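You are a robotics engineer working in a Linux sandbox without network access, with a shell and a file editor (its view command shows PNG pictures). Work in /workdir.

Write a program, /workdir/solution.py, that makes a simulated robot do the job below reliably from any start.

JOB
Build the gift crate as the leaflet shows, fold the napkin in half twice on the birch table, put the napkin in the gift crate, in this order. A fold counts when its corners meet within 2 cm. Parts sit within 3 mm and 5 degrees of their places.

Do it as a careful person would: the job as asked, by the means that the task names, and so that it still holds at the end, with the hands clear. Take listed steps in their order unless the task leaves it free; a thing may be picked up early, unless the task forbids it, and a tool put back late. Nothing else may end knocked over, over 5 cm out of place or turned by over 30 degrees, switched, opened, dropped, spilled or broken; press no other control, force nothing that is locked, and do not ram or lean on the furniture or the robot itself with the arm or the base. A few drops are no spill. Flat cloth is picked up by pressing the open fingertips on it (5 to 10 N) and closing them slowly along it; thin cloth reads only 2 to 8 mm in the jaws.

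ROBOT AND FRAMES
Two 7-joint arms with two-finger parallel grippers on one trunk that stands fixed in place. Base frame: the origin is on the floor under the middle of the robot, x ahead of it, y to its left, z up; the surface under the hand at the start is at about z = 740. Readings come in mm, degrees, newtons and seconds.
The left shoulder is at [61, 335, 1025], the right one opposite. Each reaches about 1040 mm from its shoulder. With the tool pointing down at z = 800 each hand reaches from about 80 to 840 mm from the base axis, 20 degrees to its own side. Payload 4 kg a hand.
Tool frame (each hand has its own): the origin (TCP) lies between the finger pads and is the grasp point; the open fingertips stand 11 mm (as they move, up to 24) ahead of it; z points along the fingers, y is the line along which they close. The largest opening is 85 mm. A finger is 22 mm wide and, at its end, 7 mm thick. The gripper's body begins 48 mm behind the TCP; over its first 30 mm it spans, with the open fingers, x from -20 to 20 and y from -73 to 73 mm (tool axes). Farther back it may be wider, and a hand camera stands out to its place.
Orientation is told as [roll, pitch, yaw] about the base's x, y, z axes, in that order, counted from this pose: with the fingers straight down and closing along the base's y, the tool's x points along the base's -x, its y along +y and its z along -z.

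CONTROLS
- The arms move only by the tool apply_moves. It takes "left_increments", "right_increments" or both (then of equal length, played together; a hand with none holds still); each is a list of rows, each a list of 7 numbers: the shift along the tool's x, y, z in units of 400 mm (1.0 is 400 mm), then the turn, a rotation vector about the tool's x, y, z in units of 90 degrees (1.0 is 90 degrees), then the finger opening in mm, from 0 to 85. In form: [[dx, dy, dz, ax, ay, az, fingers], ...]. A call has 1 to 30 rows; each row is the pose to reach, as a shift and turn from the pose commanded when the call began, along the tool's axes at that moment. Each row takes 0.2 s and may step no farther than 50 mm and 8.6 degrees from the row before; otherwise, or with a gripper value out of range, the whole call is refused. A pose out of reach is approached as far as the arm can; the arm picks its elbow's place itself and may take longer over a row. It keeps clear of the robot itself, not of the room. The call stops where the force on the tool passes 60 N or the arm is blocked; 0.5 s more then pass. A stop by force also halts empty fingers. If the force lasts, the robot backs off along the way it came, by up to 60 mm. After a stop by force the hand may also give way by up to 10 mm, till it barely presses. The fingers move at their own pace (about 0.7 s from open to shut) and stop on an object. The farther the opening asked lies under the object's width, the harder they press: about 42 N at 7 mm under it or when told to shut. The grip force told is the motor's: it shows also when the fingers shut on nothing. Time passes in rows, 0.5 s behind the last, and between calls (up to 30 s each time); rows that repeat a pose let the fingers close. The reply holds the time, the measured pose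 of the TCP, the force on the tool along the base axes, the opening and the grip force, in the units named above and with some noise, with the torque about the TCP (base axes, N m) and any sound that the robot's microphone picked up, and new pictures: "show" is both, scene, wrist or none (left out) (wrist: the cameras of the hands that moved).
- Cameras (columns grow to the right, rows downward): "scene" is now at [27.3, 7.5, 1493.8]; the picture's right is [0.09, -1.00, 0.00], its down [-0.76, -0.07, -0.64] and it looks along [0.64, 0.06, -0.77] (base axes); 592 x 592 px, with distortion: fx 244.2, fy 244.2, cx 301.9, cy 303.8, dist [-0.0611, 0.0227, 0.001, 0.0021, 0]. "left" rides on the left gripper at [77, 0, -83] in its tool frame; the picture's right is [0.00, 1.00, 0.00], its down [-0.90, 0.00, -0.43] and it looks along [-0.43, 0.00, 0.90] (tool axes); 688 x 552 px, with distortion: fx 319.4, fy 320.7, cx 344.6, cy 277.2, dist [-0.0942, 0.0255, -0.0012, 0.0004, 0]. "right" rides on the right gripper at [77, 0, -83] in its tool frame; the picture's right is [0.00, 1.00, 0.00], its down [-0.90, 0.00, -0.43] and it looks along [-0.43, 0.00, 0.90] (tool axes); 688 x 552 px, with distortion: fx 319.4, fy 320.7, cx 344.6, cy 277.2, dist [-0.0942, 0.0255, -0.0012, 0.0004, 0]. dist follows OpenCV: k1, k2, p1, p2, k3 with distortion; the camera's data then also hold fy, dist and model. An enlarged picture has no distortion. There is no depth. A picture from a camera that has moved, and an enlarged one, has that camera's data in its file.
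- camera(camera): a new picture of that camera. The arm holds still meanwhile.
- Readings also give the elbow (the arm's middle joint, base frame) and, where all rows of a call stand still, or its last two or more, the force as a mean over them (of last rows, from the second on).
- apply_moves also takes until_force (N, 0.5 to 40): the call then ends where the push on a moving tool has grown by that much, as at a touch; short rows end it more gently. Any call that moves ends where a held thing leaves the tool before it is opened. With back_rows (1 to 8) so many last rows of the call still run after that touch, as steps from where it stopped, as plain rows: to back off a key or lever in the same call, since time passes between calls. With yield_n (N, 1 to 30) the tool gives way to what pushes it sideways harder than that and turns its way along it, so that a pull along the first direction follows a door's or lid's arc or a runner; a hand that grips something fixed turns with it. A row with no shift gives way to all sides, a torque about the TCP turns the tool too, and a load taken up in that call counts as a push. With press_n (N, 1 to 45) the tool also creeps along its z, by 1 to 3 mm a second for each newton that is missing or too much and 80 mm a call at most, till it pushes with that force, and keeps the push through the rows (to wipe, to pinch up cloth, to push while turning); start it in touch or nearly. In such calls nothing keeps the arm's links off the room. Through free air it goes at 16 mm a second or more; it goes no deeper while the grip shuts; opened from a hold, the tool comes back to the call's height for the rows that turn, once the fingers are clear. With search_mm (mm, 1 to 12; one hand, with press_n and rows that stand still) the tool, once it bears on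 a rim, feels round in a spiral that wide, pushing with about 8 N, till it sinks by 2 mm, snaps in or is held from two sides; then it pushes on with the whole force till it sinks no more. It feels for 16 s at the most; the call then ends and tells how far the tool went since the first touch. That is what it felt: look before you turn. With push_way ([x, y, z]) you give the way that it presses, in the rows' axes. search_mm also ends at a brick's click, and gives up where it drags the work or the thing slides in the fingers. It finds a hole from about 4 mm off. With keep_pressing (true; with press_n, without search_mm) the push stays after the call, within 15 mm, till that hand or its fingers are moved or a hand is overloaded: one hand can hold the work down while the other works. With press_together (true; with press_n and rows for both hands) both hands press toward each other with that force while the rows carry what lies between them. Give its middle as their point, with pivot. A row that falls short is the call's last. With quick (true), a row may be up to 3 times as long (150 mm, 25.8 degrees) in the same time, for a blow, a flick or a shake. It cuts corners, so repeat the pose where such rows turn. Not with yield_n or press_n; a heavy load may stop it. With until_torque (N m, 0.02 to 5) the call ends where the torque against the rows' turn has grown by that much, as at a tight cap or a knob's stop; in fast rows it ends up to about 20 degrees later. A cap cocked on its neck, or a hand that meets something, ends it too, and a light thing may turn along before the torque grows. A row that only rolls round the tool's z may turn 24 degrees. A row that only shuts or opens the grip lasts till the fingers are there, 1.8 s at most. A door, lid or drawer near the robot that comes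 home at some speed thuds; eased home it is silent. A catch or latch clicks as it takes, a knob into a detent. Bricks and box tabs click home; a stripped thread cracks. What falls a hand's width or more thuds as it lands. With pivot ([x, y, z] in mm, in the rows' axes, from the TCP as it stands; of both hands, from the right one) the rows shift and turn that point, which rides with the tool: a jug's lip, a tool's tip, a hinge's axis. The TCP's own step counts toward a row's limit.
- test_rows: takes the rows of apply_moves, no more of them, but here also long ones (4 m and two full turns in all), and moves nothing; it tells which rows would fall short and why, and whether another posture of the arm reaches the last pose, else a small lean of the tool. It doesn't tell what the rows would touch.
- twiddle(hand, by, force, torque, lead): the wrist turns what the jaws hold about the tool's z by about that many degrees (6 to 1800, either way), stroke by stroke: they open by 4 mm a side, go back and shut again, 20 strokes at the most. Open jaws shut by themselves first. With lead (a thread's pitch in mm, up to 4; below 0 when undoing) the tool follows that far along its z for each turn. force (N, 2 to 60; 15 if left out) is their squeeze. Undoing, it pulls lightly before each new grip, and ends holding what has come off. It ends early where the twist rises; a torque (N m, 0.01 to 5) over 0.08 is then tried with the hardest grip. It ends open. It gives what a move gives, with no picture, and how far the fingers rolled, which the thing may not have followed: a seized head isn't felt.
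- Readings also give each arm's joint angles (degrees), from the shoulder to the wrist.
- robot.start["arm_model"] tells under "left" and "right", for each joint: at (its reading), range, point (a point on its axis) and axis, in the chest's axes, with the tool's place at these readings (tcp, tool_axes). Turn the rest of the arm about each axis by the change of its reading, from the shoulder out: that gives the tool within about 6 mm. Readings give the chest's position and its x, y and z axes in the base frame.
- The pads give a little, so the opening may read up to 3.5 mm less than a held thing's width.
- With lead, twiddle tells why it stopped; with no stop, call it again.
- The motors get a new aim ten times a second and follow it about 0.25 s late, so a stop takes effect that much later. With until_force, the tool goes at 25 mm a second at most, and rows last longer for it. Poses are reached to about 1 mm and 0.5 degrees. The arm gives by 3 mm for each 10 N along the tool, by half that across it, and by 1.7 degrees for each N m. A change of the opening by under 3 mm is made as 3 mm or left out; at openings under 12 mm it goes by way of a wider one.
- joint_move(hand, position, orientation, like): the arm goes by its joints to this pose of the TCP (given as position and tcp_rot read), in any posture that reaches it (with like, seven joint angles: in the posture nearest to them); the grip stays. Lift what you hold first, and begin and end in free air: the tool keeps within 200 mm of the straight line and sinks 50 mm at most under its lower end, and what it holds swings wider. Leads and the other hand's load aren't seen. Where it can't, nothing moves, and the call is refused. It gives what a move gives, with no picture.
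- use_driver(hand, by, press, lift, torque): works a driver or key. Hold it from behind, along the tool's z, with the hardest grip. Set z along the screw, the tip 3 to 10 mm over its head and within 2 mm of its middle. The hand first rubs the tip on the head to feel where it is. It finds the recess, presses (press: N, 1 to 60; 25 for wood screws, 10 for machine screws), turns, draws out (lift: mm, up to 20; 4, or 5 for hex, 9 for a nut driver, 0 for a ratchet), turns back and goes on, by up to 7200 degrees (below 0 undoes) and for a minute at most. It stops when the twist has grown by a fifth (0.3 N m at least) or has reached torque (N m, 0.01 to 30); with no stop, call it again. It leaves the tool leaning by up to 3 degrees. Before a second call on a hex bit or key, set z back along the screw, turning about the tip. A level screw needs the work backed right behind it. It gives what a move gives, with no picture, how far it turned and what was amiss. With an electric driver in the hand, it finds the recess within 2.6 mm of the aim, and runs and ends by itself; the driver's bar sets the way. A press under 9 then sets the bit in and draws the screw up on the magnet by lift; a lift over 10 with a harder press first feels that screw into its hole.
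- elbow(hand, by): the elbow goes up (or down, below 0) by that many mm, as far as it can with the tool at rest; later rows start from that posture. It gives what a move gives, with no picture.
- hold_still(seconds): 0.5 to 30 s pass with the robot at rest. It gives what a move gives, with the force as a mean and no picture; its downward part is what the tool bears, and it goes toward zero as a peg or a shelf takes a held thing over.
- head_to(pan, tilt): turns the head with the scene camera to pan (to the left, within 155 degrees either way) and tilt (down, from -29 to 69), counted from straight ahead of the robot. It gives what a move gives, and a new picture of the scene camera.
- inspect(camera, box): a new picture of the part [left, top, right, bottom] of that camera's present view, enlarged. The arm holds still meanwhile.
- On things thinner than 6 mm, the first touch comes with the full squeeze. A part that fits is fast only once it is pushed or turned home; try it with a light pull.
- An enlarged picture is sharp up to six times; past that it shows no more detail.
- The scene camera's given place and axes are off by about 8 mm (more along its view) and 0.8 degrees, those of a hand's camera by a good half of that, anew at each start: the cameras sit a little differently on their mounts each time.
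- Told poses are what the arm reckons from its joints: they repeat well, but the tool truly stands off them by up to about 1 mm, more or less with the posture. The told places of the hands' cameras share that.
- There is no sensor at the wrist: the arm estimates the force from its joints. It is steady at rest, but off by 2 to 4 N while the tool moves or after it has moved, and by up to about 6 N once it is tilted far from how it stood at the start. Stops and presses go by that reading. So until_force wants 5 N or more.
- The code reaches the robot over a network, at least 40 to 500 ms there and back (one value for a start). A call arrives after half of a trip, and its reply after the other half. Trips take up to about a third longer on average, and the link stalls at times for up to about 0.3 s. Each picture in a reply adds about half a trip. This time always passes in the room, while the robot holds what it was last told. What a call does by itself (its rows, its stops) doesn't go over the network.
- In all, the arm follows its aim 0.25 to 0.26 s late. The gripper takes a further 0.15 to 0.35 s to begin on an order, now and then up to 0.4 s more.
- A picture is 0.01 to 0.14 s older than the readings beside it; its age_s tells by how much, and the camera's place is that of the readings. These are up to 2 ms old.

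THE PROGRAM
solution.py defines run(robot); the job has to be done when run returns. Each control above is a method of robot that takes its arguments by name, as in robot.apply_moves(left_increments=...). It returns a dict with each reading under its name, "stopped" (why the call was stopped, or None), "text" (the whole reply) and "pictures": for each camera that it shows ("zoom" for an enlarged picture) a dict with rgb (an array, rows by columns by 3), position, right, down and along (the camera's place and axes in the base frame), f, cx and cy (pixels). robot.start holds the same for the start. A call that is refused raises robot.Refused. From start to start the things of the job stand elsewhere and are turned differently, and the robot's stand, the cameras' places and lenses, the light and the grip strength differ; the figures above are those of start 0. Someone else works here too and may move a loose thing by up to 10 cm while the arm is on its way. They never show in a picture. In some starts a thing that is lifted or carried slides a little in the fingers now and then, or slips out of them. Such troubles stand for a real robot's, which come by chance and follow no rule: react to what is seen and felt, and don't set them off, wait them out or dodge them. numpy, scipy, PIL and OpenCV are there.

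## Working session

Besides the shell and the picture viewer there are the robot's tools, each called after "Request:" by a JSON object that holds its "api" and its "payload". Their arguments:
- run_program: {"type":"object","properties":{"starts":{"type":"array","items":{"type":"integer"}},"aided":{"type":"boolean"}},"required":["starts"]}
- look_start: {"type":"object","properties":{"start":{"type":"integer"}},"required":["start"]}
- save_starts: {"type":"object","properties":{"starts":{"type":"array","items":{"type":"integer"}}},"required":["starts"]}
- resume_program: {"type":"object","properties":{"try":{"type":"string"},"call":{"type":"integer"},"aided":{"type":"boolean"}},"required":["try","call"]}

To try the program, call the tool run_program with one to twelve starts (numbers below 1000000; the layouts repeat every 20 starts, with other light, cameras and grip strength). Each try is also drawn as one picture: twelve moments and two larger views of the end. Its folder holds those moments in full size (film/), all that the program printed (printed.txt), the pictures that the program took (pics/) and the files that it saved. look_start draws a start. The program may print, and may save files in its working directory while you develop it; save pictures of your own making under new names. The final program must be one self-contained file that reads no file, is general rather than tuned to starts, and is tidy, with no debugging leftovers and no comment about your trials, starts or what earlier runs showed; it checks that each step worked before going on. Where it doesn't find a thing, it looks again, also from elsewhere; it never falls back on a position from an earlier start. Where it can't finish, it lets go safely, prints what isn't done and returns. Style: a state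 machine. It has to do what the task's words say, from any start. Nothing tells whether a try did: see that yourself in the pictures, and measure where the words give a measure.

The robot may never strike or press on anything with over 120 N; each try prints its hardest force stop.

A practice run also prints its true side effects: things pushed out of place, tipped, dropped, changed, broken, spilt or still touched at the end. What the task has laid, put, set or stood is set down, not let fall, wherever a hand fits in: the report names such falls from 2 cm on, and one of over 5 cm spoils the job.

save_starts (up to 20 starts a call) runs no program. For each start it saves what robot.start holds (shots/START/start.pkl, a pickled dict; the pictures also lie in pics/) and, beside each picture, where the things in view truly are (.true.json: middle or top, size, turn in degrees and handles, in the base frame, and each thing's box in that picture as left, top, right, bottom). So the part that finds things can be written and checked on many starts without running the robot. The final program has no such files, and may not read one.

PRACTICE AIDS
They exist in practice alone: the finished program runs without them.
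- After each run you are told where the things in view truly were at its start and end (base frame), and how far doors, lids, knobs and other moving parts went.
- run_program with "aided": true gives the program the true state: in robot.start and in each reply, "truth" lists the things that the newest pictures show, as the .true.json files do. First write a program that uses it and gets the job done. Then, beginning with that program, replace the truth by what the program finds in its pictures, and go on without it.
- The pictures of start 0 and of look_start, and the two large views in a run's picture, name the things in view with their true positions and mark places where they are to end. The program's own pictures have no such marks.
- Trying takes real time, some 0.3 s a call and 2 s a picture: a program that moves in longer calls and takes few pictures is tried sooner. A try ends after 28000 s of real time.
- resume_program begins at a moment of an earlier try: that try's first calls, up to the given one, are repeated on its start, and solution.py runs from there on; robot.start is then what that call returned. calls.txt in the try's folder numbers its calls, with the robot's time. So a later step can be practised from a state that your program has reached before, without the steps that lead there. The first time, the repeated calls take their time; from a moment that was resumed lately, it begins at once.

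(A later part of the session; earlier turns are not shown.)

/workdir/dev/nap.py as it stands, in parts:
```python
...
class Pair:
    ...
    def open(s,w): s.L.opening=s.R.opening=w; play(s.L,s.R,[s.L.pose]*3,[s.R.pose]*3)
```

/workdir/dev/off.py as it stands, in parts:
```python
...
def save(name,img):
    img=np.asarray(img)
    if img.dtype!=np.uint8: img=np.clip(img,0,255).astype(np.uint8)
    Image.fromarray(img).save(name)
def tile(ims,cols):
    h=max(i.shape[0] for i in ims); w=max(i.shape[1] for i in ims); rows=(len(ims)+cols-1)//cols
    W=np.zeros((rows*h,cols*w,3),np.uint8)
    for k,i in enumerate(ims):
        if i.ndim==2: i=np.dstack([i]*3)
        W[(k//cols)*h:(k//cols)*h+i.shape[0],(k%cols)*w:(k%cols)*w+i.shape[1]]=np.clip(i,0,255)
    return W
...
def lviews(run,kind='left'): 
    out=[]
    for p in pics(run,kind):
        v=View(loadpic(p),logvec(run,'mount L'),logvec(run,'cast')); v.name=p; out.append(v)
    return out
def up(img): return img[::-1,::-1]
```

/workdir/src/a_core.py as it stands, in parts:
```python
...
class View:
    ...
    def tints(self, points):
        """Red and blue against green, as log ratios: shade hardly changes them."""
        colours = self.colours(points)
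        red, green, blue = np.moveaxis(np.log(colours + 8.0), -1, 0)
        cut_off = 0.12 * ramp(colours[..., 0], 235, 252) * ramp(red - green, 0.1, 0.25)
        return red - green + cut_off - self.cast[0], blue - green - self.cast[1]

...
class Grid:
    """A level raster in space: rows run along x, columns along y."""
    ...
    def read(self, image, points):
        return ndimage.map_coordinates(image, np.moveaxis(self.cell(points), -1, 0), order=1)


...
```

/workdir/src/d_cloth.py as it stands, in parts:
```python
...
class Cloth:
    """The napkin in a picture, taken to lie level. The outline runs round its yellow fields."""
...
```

View /workdir/v/a.png

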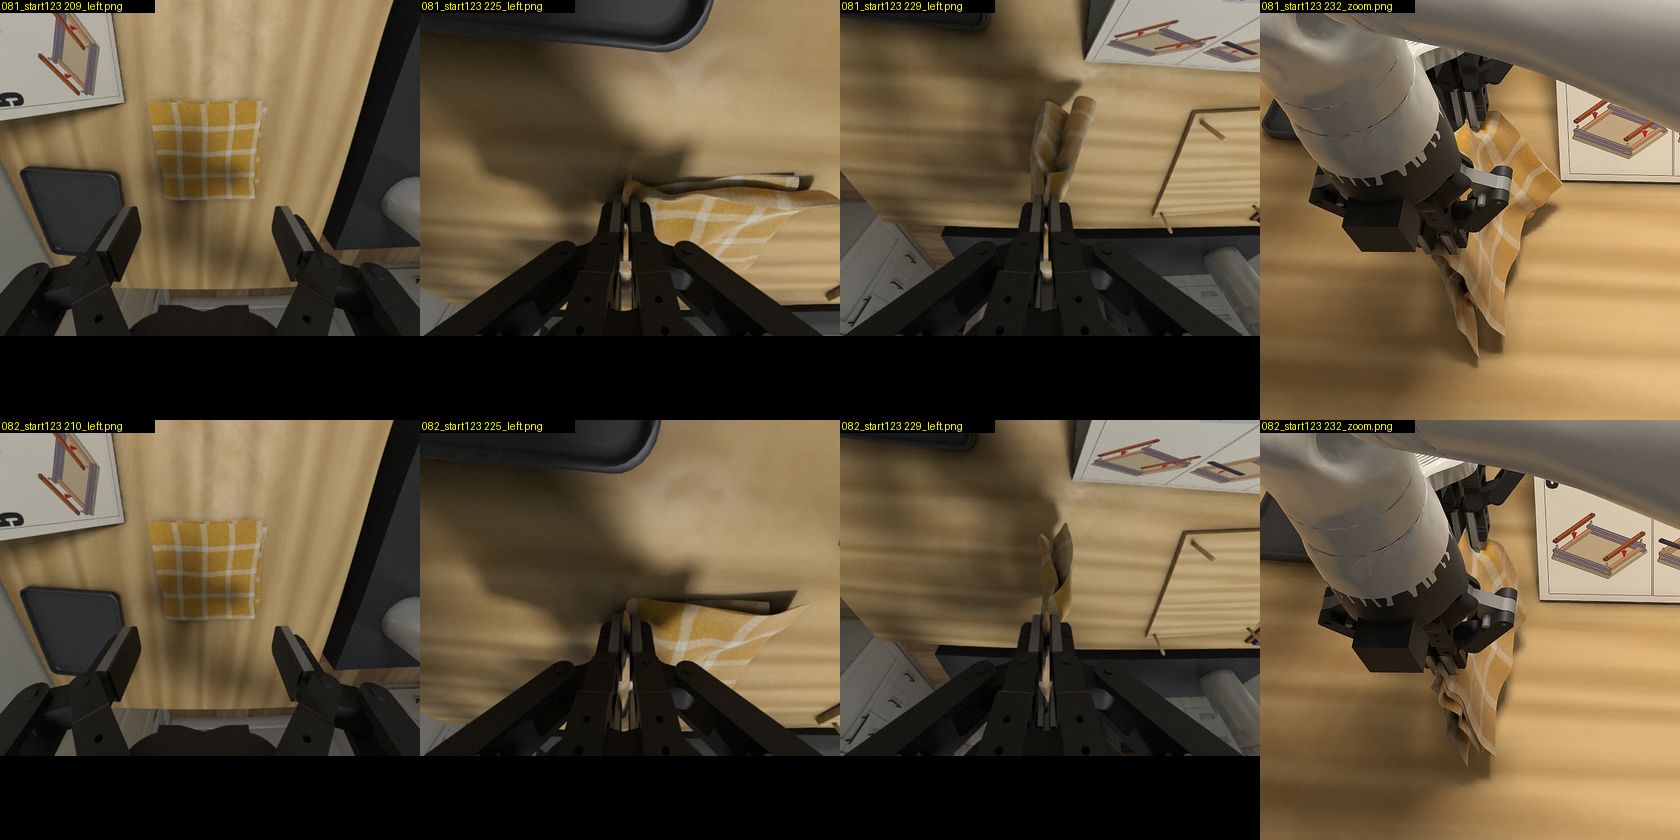

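```bash
cd /workdir; cat > dev/t11.py <<'F'
exec(open('dev/off.py').read())
ims=[]
for r,k in [('080_start143',3),('080_start152',3),('061_start123',-1),('061_start137',-1),('061_start132',-1),('060_start109',-1),('060_start126',-1),('061_start104',-1)]:
    e=[float(x) for x in re.search(r'edges (.*)',open(f'runs/{r}/log.txt').read()).group(1).split()]
    v=lviews(r)[k]; g=Grid((e[0]-30,e[2]-200),(e[0]+370,e[2]+200),742,1.0); c=Cloth(v,g,np.ones(g.shape,bool))
    red,blue=v.tints(g.points); print(r,c.area,v.cast,np.percentile(blue[c.mask],[5,25,50,75,95]),np.percentile(blue[~c.mask],[5,25,50,75,95]),np.percentile(red[c.mask],[5,50,95]),np.percentile(red[~c.mask],[5,50,95]))
    ims.append(up(np.dstack([c.yellow*255,c.yellow*255,c.mask*160])))
save('v/a.png',tile(ims,4))
F
python3 dev/t11.py
```

```text
080_start143 84454.0 [ 0.05 -0.1 ] [-0.77 -0.75 -0.62 -0.27 -0.17] [-0.35 -0.3  -0.25 -0.19 -0.01] [0.1  0.23 0.29] [0.02 0.15 0.19]
080_start152 88508.0 [ 0.05 -0.1 ] [-0.77 -0.75 -0.59 -0.26 -0.15] [-0.35 -0.28 -0.23 -0.17  0.1 ] [0.06 0.18 0.23] [-0.06  0.11  0.17]
061_start123 87613.0 [ 0.02 -0.07] [-0.79 -0.76 -0.64 -0.27 -0.17] [-0.36 -0.3  -0.26 -0.2  -0.01] [0.08 0.22 0.25] [0.01 0.13 0.19]
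061_start137 88890.0 [ 0.04 -0.11] [-0.8  -0.77 -0.63 -0.29 -0.18] [-0.38 -0.31 -0.27 -0.2   0.02] [0.08 0.22 0.25] [-0.01  0.13  0.21]
061_start132 82358.0 [ 0.02 -0.06] [-0.77 -0.74 -0.64 -0.27 -0.17] [-0.35 -0.29 -0.24 -0.18  0.1 ] [0.08 0.22 0.25] [-0.04  0.13  0.19]
060_start109 87809.0 [ 0.01 -0.05] [-0.76 -0.74 -0.61 -0.27 -0.16] [-0.35 -0.29 -0.25 -0.2   0.09] [0.08 0.21 0.25] [-0.03  0.13  0.2 ]
060_start126 80502.0 [ 0.   -0.03] [-0.77 -0.74 -0.6  -0.28 -0.17] [-0.35 -0.29 -0.24 -0.2  -0.01] [0.09 0.21 0.25] [0.03 0.13 0.18]
061_start104 73153.0 [-0.05  0.01] [-0.77 -0.75 -0.62 -0.28 -0.17] [-0.36 -0.3  -0.24 -0.18  0.08] [0.09 0.21 0.25] [-0.03  0.13  0.18]
```

View /workdir/v/a.png

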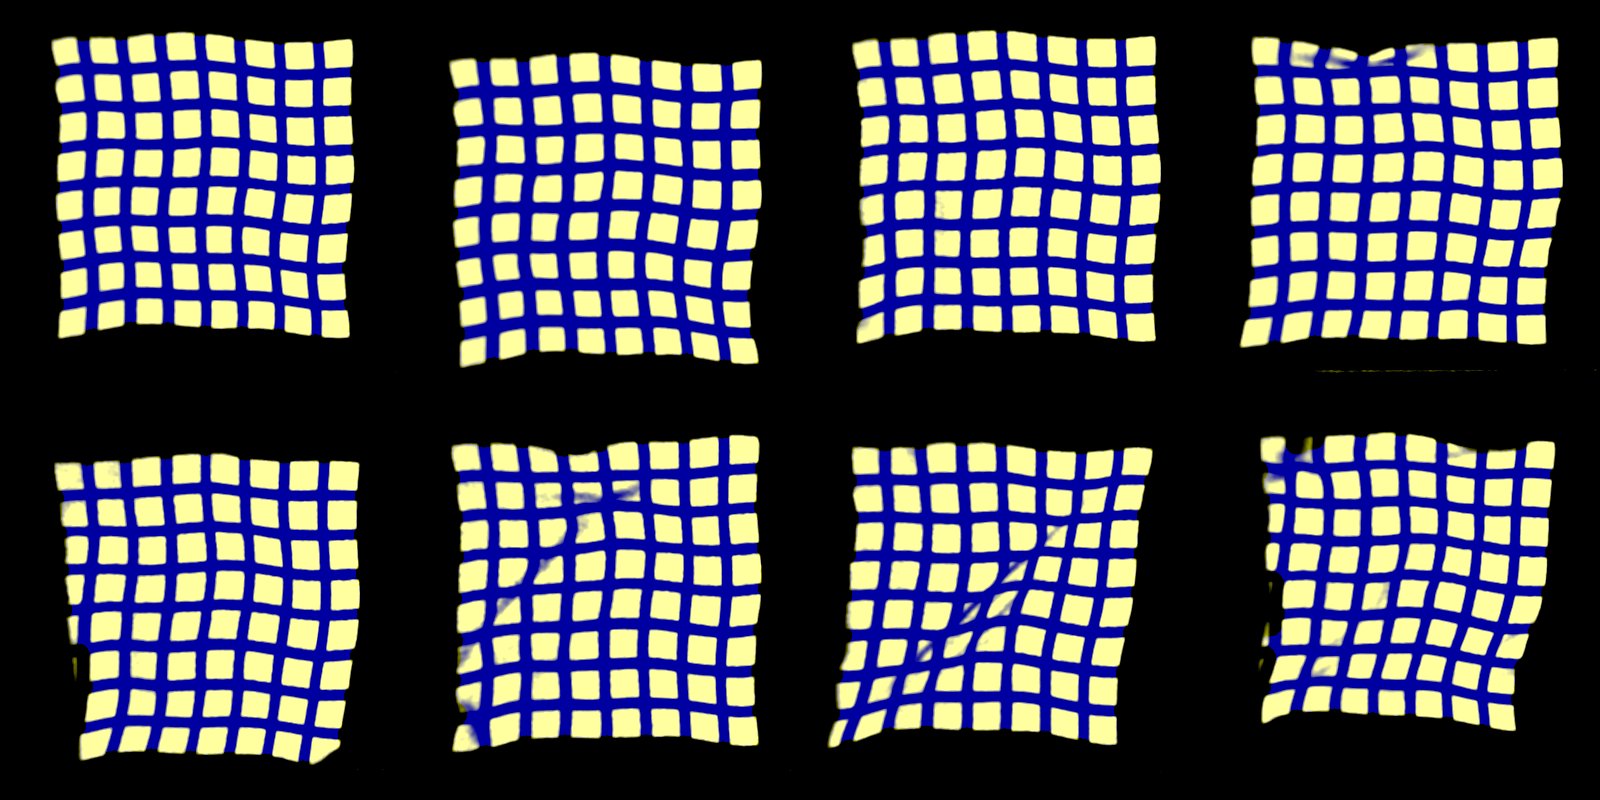

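```bash
cd /workdir; ls; wc -l src/*.py; cat src/a_core.py
```

```text
dev
keep
pics
runs
shots
solution.py
src
start0
v
  358 src/a_core.py
  218 src/b_slats.py
  219 src/c_crate.py
   90 src/d_cloth.py
  331 src/f_build.py
  431 src/g_fold.py
   96 src/z_run.py
 1743 total
"""Builds the gift crate, folds the napkin twice on the table and lays it in the crate.

Lengths are in mm and angles in degrees, in the base frame unless said otherwise.
"""
import collections
import itertools

import cv2
import numpy as np
from scipy import ndimage, optimize, stats
from scipy.spatial.transform import Rotation

UP = np.array([0.0, 0.0, 1.0])
TOOL_DOWN = np.diag([-1.0, 1.0, -1.0])
USUAL_CAST = np.array([0.05, -0.1])     # the tints of white, until a camera's own are measured


class Trouble(Exception):
    """The job cannot be carried on."""


class Interrupted(Exception):
    """A move through free air was stopped: the hand met something or lost what it held."""


# ---------------------------------------------------------------- geometry

def unit(v):
    v = np.asarray(v, float)
    return v / np.linalg.norm(v, axis=-1, keepdims=True)


def dist(a, b):
    return float(np.linalg.norm(np.asarray(a, float) - np.asarray(b, float)))


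def heading(yaw):
    return np.array([np.cos(np.radians(yaw)), np.sin(np.radians(yaw)), 0.0])


def yaw_of(v):
    return float(np.degrees(np.arctan2(v[1], v[0])))


def nearest_turn(angle, to, period=360.0):
    """The angle, give or take whole periods, that lies nearest to another."""
    return to + (angle - to + period / 2) % period - period / 2


def at_height(p, z):
    return np.array([p[0], p[1], z], float)


def turn(axis, angle):
    return Rotation.from_rotvec(unit(axis) * angle, degrees=True).as_matrix()


def tool_axes(yaw, lean=0.0):
    """Fingers down and turned by yaw; a lean above 0 tips the hand toward its camera's side."""
    return turn(UP, yaw) @ turn([0, 1, 0], -lean) @ TOOL_DOWN


def fingertip_reach(opening):
    """How far the fingertips stand ahead of the TCP."""
    return float(np.interp(opening, [0, 14, 26, 40, 60, 85], [24.0, 24.4, 23.9, 22.4, 18.8, 11.0]))


# ---------------------------------------------------------------- pictures

class View:
    """A picture with its camera, set right by the mount's error (shift, rotation vector) and the colour cast."""

    def __init__(self, picture, mount=np.zeros(6), cast=USUAL_CAST):
        self.picture, self.cast = picture, cast
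        self.rgb = np.asarray(picture["rgb"])
        self.height, self.width = self.rgb.shape[:2]
        self.set_mount(mount)
        self.focal = np.array([picture["f"], picture.get("fy", picture["f"])], float)
        self.centre = np.array([picture["cx"], picture["cy"]], float) - 0.5
        self.distortion = np.array(picture.get("dist", np.zeros(5)), float)
        self.smooth = cv2.GaussianBlur(self.rgb.astype(np.float32), (0, 0), 0.8)

    def set_mount(self, mount):
        told = np.column_stack([self.picture[k] for k in ("right", "down", "along")])
        self.position = np.asarray(self.picture["position"], float) + told @ mount[:3]
        self.axes = told @ Rotation.from_rotvec(mount[3:], degrees=True).as_matrix()

    def _distort(self, x, y):
        k1, k2, p1, p2, k3 = self.distortion
        r2 = x * x + y * y
        gain = 1 + r2 * (k1 + r2 * (k2 + r2 * k3))
        return (x * gain + 2 * p1 * x * y + p2 * (r2 + 2 * x * x),
                y * gain + p1 * (r2 + 2 * y * y) + 2 * p2 * x * y)

    def project(self, points):
        local = (np.asarray(points, float) - self.position) @ self.axes
        depth = np.maximum(local[..., 2], 1.0)
        x, y = self._distort(np.clip(local[..., 0] / depth, -9, 9), np.clip(local[..., 1] / depth, -9, 9))
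        return np.stack([x, y], -1) * self.focal + self.centre

    def ray(self, pixels):
        seen = (np.asarray(pixels, float) - self.centre) / self.focal
        ideal = seen.copy()
        for _ in range(12):
            ideal += seen - np.stack(self._distort(ideal[..., 0], ideal[..., 1]), -1)
        return unit(np.concatenate([ideal, np.ones_like(ideal[..., :1])], -1) @ self.axes.T)

    def on_level(self, pixels, z):
        rays = self.ray(pixels)
        return self.position + rays * ((z - self.position[2]) / rays[..., 2:])

    def shows(self, points, margin=2):
        px = self.project(points)
        return ((px[..., 0] >= margin) & (px[..., 0] < self.width - margin)
                & (px[..., 1] >= margin) & (px[..., 1] < self.height - margin))

    def mm_per_pixel(self, point):
        return dist(point, self.position) / self.focal[0]

    def colours(self, points):
        return sample(self.smooth, self.project(points))

    def tints(self, points):
        """Red and blue against green, as log ratios: shade hardly changes them."""
        colours = self.colours(points)
        red, green, blue = np.moveaxis(np.log(colours + 8.0), -1, 0)
        cut_off = 0.12 * ramp(colours[..., 0], 235, 252) * ramp(red - green, 0.1, 0.25)
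        return red - green + cut_off - self.cast[0], blue - green - self.cast[1]

    def outline_fit(self, points, tangents, shifts, faint):
        """How well (up to 1) a model outline lies on the picture's edges, for each shift in pixels.

        faint is the relative step in colour per pixel that counts as half an edge.
        """
        pixels = self.project(points)
        along = unit(self.project(points + 0.1 * tangents) - pixels)
        at = pixels + shifts[..., None, :]
        level = np.linalg.norm(sample(self.smooth, at), axis=-1) + 20
        edge, clutter = (np.linalg.norm(sample(self.smooth, at + d / 2) - sample(self.smooth, at - d / 2), axis=-1)
                         for d in (along[:, ::-1] * [1, -1], along))
        return ((edge - clutter) / (edge + clutter + faint * level)).mean(-1)


def square_of_shifts(span, step):
    steps = np.arange(-span, span + step / 2, step)
    return np.stack(np.meshgrid(steps, steps, indexing="ij"), -1)


def sample(image, pixels):
    shape = pixels.shape[:-1]
    flat = pixels.astype(np.float32).reshape(-1, 2)
    flat = np.pad(flat, ((0, -len(flat) % 1024), (0, 0))).reshape(-1, 1024, 2)
    found = cv2.remap(image, flat, None, cv2.INTER_LINEAR, borderMode=cv2.BORDER_REPLICATE)
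    return found.reshape(-1, *image.shape[2:])[:int(np.prod(shape))].reshape(*shape, *image.shape[2:])


def ramp(values, zero, one):
    return np.clip((values - zero) / (one - zero), 0, 1)


class Grid:
    """A level raster in space: rows run along x, columns along y."""

    def __init__(self, low, high, z, step):
        self.low, self.z, self.step = np.array(low[:2], float), z, step
        x, y = np.meshgrid(np.arange(low[0], high[0], step), np.arange(low[1], high[1], step), indexing="ij")
        self.points = np.stack([x, y, np.full_like(x, z, dtype=float)], -1)
        self.shape = x.shape

    def point(self, cells):
        xy = self.low + np.asarray(cells, float) * self.step
        return np.concatenate([xy, np.full_like(xy[..., :1], self.z)], -1)

    def cell(self, points):
        return (np.asarray(points, float)[..., :2] - self.low) / self.step

    def read(self, image, points):
        return ndimage.map_coordinates(image, np.moveaxis(self.cell(points), -1, 0), order=1)


def peak(scores):
    """Place of the highest score in a 2D array, between its cells."""
    best = np.array(np.unravel_index(np.argmax(scores), scores.shape))
    place = best.astype(float)
    for axis, step in enumerate(np.eye(2, dtype=int)):
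        if 0 < best[axis] < scores.shape[axis] - 1:
            a, b, c = (scores[tuple(best + k * step)] for k in (-1, 0, 1))
            place[axis] += 0.5 * (a - c) / min(a - 2 * b + c, -1e-9)
    return place


# ---------------------------------------------------------------- arms

class Hand:
    """One arm with its gripper and camera. A pose is a pair: the TCP's position and the tool's axes."""

    def __init__(self, robot, side):
        self.robot, self.side = robot, side
        self.sign = 1 if side == "left" else -1
        self.shoulder = np.array(robot.start["arm_model"][side]["point"][1]) + robot.start["chest position"]
        self.mount, self.cast = np.zeros(6), USUAL_CAST
        self.note(robot.start)
        self.opening = min(self.width, 85.0)

    def note(self, reply):
        self.position = np.array(reply[self.side + "_position"], float)
        self.axes = Rotation.from_euler("xyz", reply[self.side + "_tcp_rot"], degrees=True).as_matrix() @ TOOL_DOWN
        self.width = reply[self.side + "_grip_width"]
        self.joints = reply[self.side + "_joint angles"]
        self.stopped = reply["stopped"]
        self.reply = reply

    @property
    def pose(self):
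        return self.position, self.axes

    @property
    def tip(self):
        return self.position + self.axes[:, 2] * fingertip_reach(self.opening)

    def wrist_yaw(self, axes):
        """Yaw, counted within the range that this arm's wrist turns through."""
        return nearest_turn(yaw_of(axes[:, 1]) - 90, 140 * self.sign)

    def reaches(self, position, axes):
        wrist = position - 309.5 * axes[:, 2]
        bend = self.sign * (self.wrist_yaw(axes) - yaw_of(wrist - self.shoulder))
        return 256 < dist(wrist, self.shoulder) < 720 and 5 < bend < 325

    def within_reach(self, point, axes, ahead=24.0):
        """The pose with this point so far ahead of the TCP, leaning and turned as far as the arm needs it."""
        bend = self.sign * (self.wrist_yaw(axes) - yaw_of(point - self.shoulder))
        axes = turn(UP, self.sign * (np.clip(bend, 8, 322) - bend)) @ axes
        hinge = np.cross(UP, self.shoulder - point)
        for lean in sorted(np.arange(-55, 56), key=abs):
            leaning = turn(hinge, lean) @ axes
            if 265 < dist(point - (309.5 + ahead) * leaning[:, 2], self.shoulder) < 712:
                return point - ahead * leaning[:, 2], leaning
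        raise Trouble("the napkin is out of reach")

    def over_shoulder_zone(self, position, axes):
        """The pose, raised if the arm cannot fold so far."""
        wrist = position - 309.5 * axes[:, 2] - self.shoulder
        if np.linalg.norm(wrist) < 255:
            position = position + UP * (np.sqrt(255 ** 2 - wrist[0] ** 2 - wrist[1] ** 2) - wrist[2])
        return position, axes

    def way(self, start, end):
        """The straight way between two poses, as a function of its share, and the angle turned on it."""
        spin = self.wrist_yaw(end[1]) - self.wrist_yaw(start[1])
        rest = Rotation.from_matrix(start[1].T @ turn(UP, -spin) @ end[1]).as_rotvec(degrees=True)

        def pose_at(share):
            return (start[0] + (end[0] - start[0]) * share,
                    turn(UP, spin * share) @ start[1] @ Rotation.from_rotvec(rest * share, degrees=True).as_matrix())

        return pose_at, abs(spin) + np.linalg.norm(rest)

    def path(self, stops, step=40.0, swing=8.0):
        """Poses along straight ways from here through the stops; the wrist turns as its range allows."""
        poses = [self.pose]
        for stop in stops:
            pose_at, angle = self.way(poses[-1], stop)
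            count = int(np.ceil(max(dist(stop[0], poses[-1][0]) / step, angle / swing) - 1e-3))
            poses += [pose_at(share) for share in np.linspace(0, 1, count + 1)[1:]]
        return poses[1:] or poses

    def row(self, pose):
        shift = self.axes.T @ (pose[0] - self.position) / 400
        spin = Rotation.from_matrix(self.axes.T @ pose[1]).as_rotvec(degrees=True) / 90
        return [float(v) for v in (*shift, *spin, self.opening)]

    def command(self, poses, **options):
        self.note(self.robot.apply_moves(**{self.side + "_increments": [self.row(pose) for pose in poses]}, **options))

    def go(self, *stops, opening=None, step=40.0):
        """Through free air by way of the stops."""
        if opening is not None:
            self.opening = opening
        poses = [self.over_shoulder_zone(*pose) for pose in self.path(stops, step)]
        while poses:
            chunk, poses = poses[:14], poses[14:]
            self.command(self.path(chunk, 49.0, 8.5)[:30])
            if self.stopped:
                raise Interrupted(self.stopped)
            if dist(self.position, chunk[-1][0]) > 12 or dist(self.axes, chunk[-1][1]) > 0.15:
                raise Interrupted("the arm fell short")

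    def feel(self, position, axes, force=6.0, step=2.5):
        """Slowly toward a pose, until the hand meets something. Tells whether it did."""
        self.command(self.path([(position, axes)], max(step, dist(position, self.position) / 30)), until_force=force)
        return bool(self.stopped)

    def settle(self, position, axes):
        """Small corrections until the pose is met closely."""
        for _ in range(4):
            off = np.degrees(Rotation.from_matrix(self.axes.T @ axes).magnitude())
            if dist(self.position[:2], position[:2]) + 1.8 * off < 0.7 and abs(self.position[2] - position[2]) < 1.5:
                break
            self.go((position, axes))

    def rise(self, z, step=40.0):
        if self.position[2] < z - 3:
            self.go((at_height(self.position, z), self.axes), step=step)

    def grip(self, opening):
        self.opening = opening
        self.command([self.pose] * 3)

    def take_posture(self, position, yaw):
        """Goes to a pose with the elbow up and out, and the wrist's range centred as planned."""
        bearing = yaw_of(position - self.shoulder) * self.sign
        like = [-bearing - 20, 25, -30, 95, 15, 62, float(np.clip(165 + bearing - self.sign * yaw, -170, 170))]
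        self.note(self.robot.joint_move(hand=self.side, position=[float(v) for v in position],
                                        orientation=[0.0, 0.0, float(nearest_turn(yaw, 0))], like=like))

    def look(self):
        return View(self.robot.camera(camera=self.side)["pictures"][self.side], self.mount, self.cast)

    def look_closer(self, view, points, margin):
        """An enlarged picture round the points, with a margin in pixels."""
        pixels, size = view.project(points), np.array([view.width, view.height], float)
        low, high = pixels.min(0) - margin, pixels.max(0) + margin
        half = size / 2 * np.clip(((high - low) / size).max(), 1 / 6, 1)
        middle = np.clip((low + high) / 2, half, size - half)
        box = [int(round(v)) for v in (*(middle - half), *(middle + half))]
        return View(self.robot.inspect(camera=self.side, box=box)["pictures"]["zoom"], self.mount, self.cast)


def command_all(poses, **options):
    """Plays the poses of one or both hands, given by hand, in one call."""
    robot = next(iter(poses)).robot
    reply = robot.apply_moves(**{hand.side + "_increments": [hand.row(pose) for pose in own]
                                 for hand, own in poses.items()}, **options)
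    for hand in poses:
        hand.note(reply)
    return reply["stopped"]


def go_together(hands, stops, step):
    """Moves the hands in step; each stop holds a pose for each of them."""
    stops = list(stops)
    while stops:
        poses, last = {hand: [] for hand in hands}, [hand.pose for hand in hands]
        while stops:
            ways = [hand.way(start, end) for hand, start, end in zip(hands, last, stops[0])]
            count = int(np.ceil(max(max(dist(start[0], end[0]) / step, angle / 7, 0.1)
                                    for start, end, (_, angle) in zip(last, stops[0], ways))))
            shares = np.linspace(0, 1, count + 1)[1:31 - len(poses[hands[0]])]
            for hand, (pose_at, _) in zip(hands, ways):
                poses[hand] += [pose_at(share) for share in shares]
            if len(shares) < count:
                break
            last = stops.pop(0)
        if command_all(poses):
            raise Interrupted(hands[0].stopped)
        if any(dist(hand.position, poses[hand][-1][0]) > 12 for hand in hands):
            raise Interrupted("an arm fell short")
```

```bash
cd /workdir; cat src/d_cloth.py; cat src/z_run.py
```

```text
# ---------------------------------------------------------------- seeing the napkin

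NAPKIN_SIDE = 320.0
STRIPE = 7.5            # the width of the check's white stripes; one may run along an edge
TRAY_SIZE, TRAY_HEIGHT = np.array([170.0, 200.0]), 16.0


def yellow(view, points):
    """How surely (0 to 1) the points show the napkin's yellow fields."""
    red, blue = view.tints(points)
    return ramp(blue, -0.45, -0.68) * ramp(red + blue * 0.6, 0.05, -0.05) * view.shows(points)


def table_edge(view, inside, outward, length):
    """How far outward from a point on the table its edge lies: the sharpest drop in brightness."""
    steps = np.arange(0, length, 1.0)
    points = inside + steps[:, None, None] * outward + np.arange(-70, 70, 4.0)[:, None] * np.cross(UP, outward)
    green = view.colours(points)[..., 1]
    drops = np.median((green[:-6] - green[6:]) * view.shows(points[6:]), 1)
    return float(steps[np.argmax(ndimage.gaussian_filter1d(drops, 1.5))] + 3)


class Tray:
    def __init__(self, middle, yaw):
        self.middle, self.yaw = np.array(middle, float), float(yaw)

    def gap_to(self, points):
        """From the rim outward; below 0 inside."""
        beyond = abs((np.asarray(points) - self.middle) @ turn(UP, self.yaw))[..., :2] - TRAY_SIZE / 2
        return np.linalg.norm(np.maximum(beyond, 0), axis=-1) + np.minimum(beyond.max(-1), 0)


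def find_tray(view, about, reach):
    """The tray, full or empty, by its rim against the wood, and the fit (up to 1)."""
    grid = Grid(about - reach - 150, about + reach + 150, about[2], 1.5)
    blue = view.tints(grid.points)[1]
    wood = ramp(blue, -0.06, -0.16) * ramp(blue, -0.62, -0.5) * view.shows(grid.points)
    other = (1 - wood) * view.shows(grid.points)
    shares = np.linspace(-0.8, 0.8, 14)[:, None]
    near = np.linalg.norm(grid.points - about, axis=-1) <= reach
    best = (-1.0, None)
    for yaw in np.arange(-45, 45, 1.5):
        outward = np.repeat([heading(yaw + side)[:2] for side in range(0, 360, 90)], len(shares), 0)
        rim = (outward @ turn(UP, yaw)[:2, :2] + np.tile(shares, (4, 1)) * (outward @ turn(UP, yaw - 90)[:2, :2]))
        rim = rim * TRAY_SIZE / 2 @ turn(UP, -yaw)[:2, :2]
        fits = near * (slid_mean(other, (rim - 2.5 * outward) / grid.step)
                       + slid_mean(wood, (rim + 3.5 * outward) / grid.step) - 1)
        if fits.max() > best[0]:
            best = (float(fits.max()), Tray(grid.point(peak(fits)), yaw))
    return best[1], best[0]


class Cloth:
    """The napkin in a picture, taken to lie level. The outline runs round its yellow fields."""

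    def __init__(self, view, grid, allowed):
        self.view, self.grid = view, grid
        self.yellow = yellow(view, grid.points) * allowed
        fields = ndimage.binary_opening(self.yellow > 0.5, iterations=2).astype(np.uint8)
        disc = cv2.getStructuringElement(cv2.MORPH_ELLIPSE, (int(24 / grid.step) | 1,) * 2)
        joined = cv2.morphologyEx(fields, cv2.MORPH_CLOSE, disc, borderValue=0)
        contours = cv2.findContours(joined, cv2.RETR_EXTERNAL, cv2.CHAIN_APPROX_NONE)[0]
        contour = max(contours, key=cv2.contourArea, default=np.zeros((1, 1, 2), np.int32))
        self.mask = cv2.fillPoly(np.zeros_like(fields), [contour], 1) > 0
        self.outline = grid.point(contour[:, 0, ::-1])
        self.area = self.mask.sum() * grid.step ** 2
        self.middle = grid.points[self.mask].mean(0)

    def farthest(self, direction):
        return self.outline[np.argmax(self.outline @ direction)]

    def weave(self, point, radius):
        """The yaw, within 45 degrees of 0, along which the stripes run round a point."""
        along_x, along_y = np.gradient(ndimage.gaussian_filter(self.yellow, 2 / self.grid.step))
        near = self.mask & (np.linalg.norm(self.grid.points - point, axis=-1) < radius)
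        slopes = (along_x + 1j * along_y)[near]
        return float(np.degrees(np.angle((slopes ** 4 / (abs(slopes) ** 2 + 1e-9)).sum())) / 4)

    def border(self, point, outward, half_width=12.0):
        """Where the outline lies, seen from a point in the given direction."""
        steps = np.arange(-60, 340, 0.5)
        aside = np.linspace(-half_width, half_width, 7)[:, None, None] * np.cross(UP, outward)
        inside = self.grid.read(self.mask.astype(np.float32), point + aside + steps[:, None] * outward) > 0.5
        return point + outward * np.percentile(np.where(inside, steps, steps[0]).max(1), 70)


def find_corner(view, guess, ways, reach):
    return None


# ---------------------------------------------------------------- the job

class Work:
    """The hands, and what is known of the table and the things on it."""

    def __init__(self, robot):
        self.robot = robot
        self.left, self.right = Hand(robot, "left"), Hand(robot, "right")
        self.table_z = 740.0
        self.stand = self.crate = None
        self.progress = "nothing is built"
        self.visits = collections.Counter()

    def note_progress(self, text):
        self.progress = text
        self.visits.clear()
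        dbg('==', text, self.right.reply['time_s'])

    def travel(self, hand, pose, lowest, opening=None, balls=HAND_BALLS):
        """To a pose, no lower than given on the way. Goes round the leaflet, and makes wide turns in the open."""
        start, end = ((at_height(p, max(p[2], lowest)), axes) for p, axes in (hand.pose, pose))
        spin = abs(hand.wrist_yaw(end[1]) - hand.wrist_yaw(start[1]))
        stops = [start, end]
        if dist(start[0][:2], end[0][:2]) < 5 and hand.position[2] > pose[0][2] and dist(start[1], end[1]) < 0.1:
            stops = []
        elif self.stand:
            if spin > 60 and min(dist(p[:2], hand.shoulder[:2]) for p in (start[0], end[0])) < 320:
                open_spot = self.stand.in_front(np.array([450.0, end[0][1], max(start[0][2], end[0][2])]))
                stops = [start, (open_spot, start[1]), (open_spot, end[1]), end]
            gaps = [self.stand.gap_to_hand(*way, balls) for way in [start] + hand.path(stops, 15)]
            if min(gaps) < min(20, gaps[0] - 2, gaps[-1] - 2):
                stops[1:1] = [(self.stand.in_front(start[0]), start[1])]
                stops[-1:-1] = [(self.stand.in_front(end[0]), end[1])]
        hand.go(*stops, pose, opening=opening)

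    def measure_crate(self, hand, view, guess, built, reach, pegs=(0, 1, 2, 3)):
        """Takes the crate's pose from its pegs, enlarging them if they are faint. Tells whether they showed."""
        crate, fits = fit_crate([view], guess, built, reach, pegs)
        dbg('crate', crate.middle, round(crate.yaw, 2), fits)
        if np.median(fits) < 0.3 or (len(pegs) == 2 and fits.min() < 0.3):
            zooms = [hand.look_closer(view, np.array([foot, foot + UP * PEG_HEIGHT]), 60)
                     for foot in guess.pegs()[list(pegs)]]
            crate, fits = fit_crate(zooms, guess, built, reach, pegs)
            dbg('crate zoom', crate.middle, round(crate.yaw, 2), fits)
            if np.sort(fits)[len(pegs) // 4] < 0.22:
                return False
        self.crate = crate
        return True

    def locate_crate(self, hand, built, views=()):
        """Measures the crate from above; where it is not as last seen, looks for it. Returns the last picture."""
        stations = itertools.chain(views, STATIONS[1:] + STATIONS[:1])
        guess, reach = self.crate, 4
        while True:
            if guess:
                yaw = nearest_turn(guess.yaw, hand.wrist_yaw(hand.axes), 90)
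                self.travel(hand, (guess.middle + UP * 180, tool_axes(yaw)), self.table_z + CARRY_HEIGHT,
                            min(hand.opening, SLAT_OPENING))
                view = hand.look()
                if self.measure_crate(hand, view, guess, built, reach):
                    return view
            view = next(stations, None)
            if view is None:
                raise Trouble("the crate was not found")
            if not isinstance(view, View):
                self.travel(hand, (np.array(view) + UP * self.table_z, tool_axes(-90)), self.table_z + CARRY_HEIGHT)
                view = hand.look()
            grid = Grid((200, -500), (720, 280), self.table_z + BASE_HEIGHT, 2.5)
            guess, fit = find_crate(view, grid, built, self.crate.yaw if self.crate else 0.0)
            dbg('find crate', guess.middle, guess.yaw, fit)
            guess, reach = (guess if fit > 0.25 else None), 10


def run(robot):
    work = Work(robot)
    builder = Builder(work, None)
    work.left.rise(1060)
    work.left.go((np.array([400, 420, 1080.0]), tool_axes(40)))
    work.right.rise(1060)
    work.right.take_posture(np.array([450, -380, 1060.0]), -90)
    state = builder.get_to_know
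    try:
        while state:
            work.visits[state.__name__] += 1
            if work.visits[state.__name__] > 8:
                raise Trouble(f"{state.__name__} keeps failing")
            try:
                dbg('-', state.__name__)
                state = state()
            except Interrupted as why:
                dbg('INTERRUPTED', why, st(work.right))
                state = state.__self__.recover
    except Trouble as trouble:
        print(f"Not finished: {trouble}; {work.progress}.")
```

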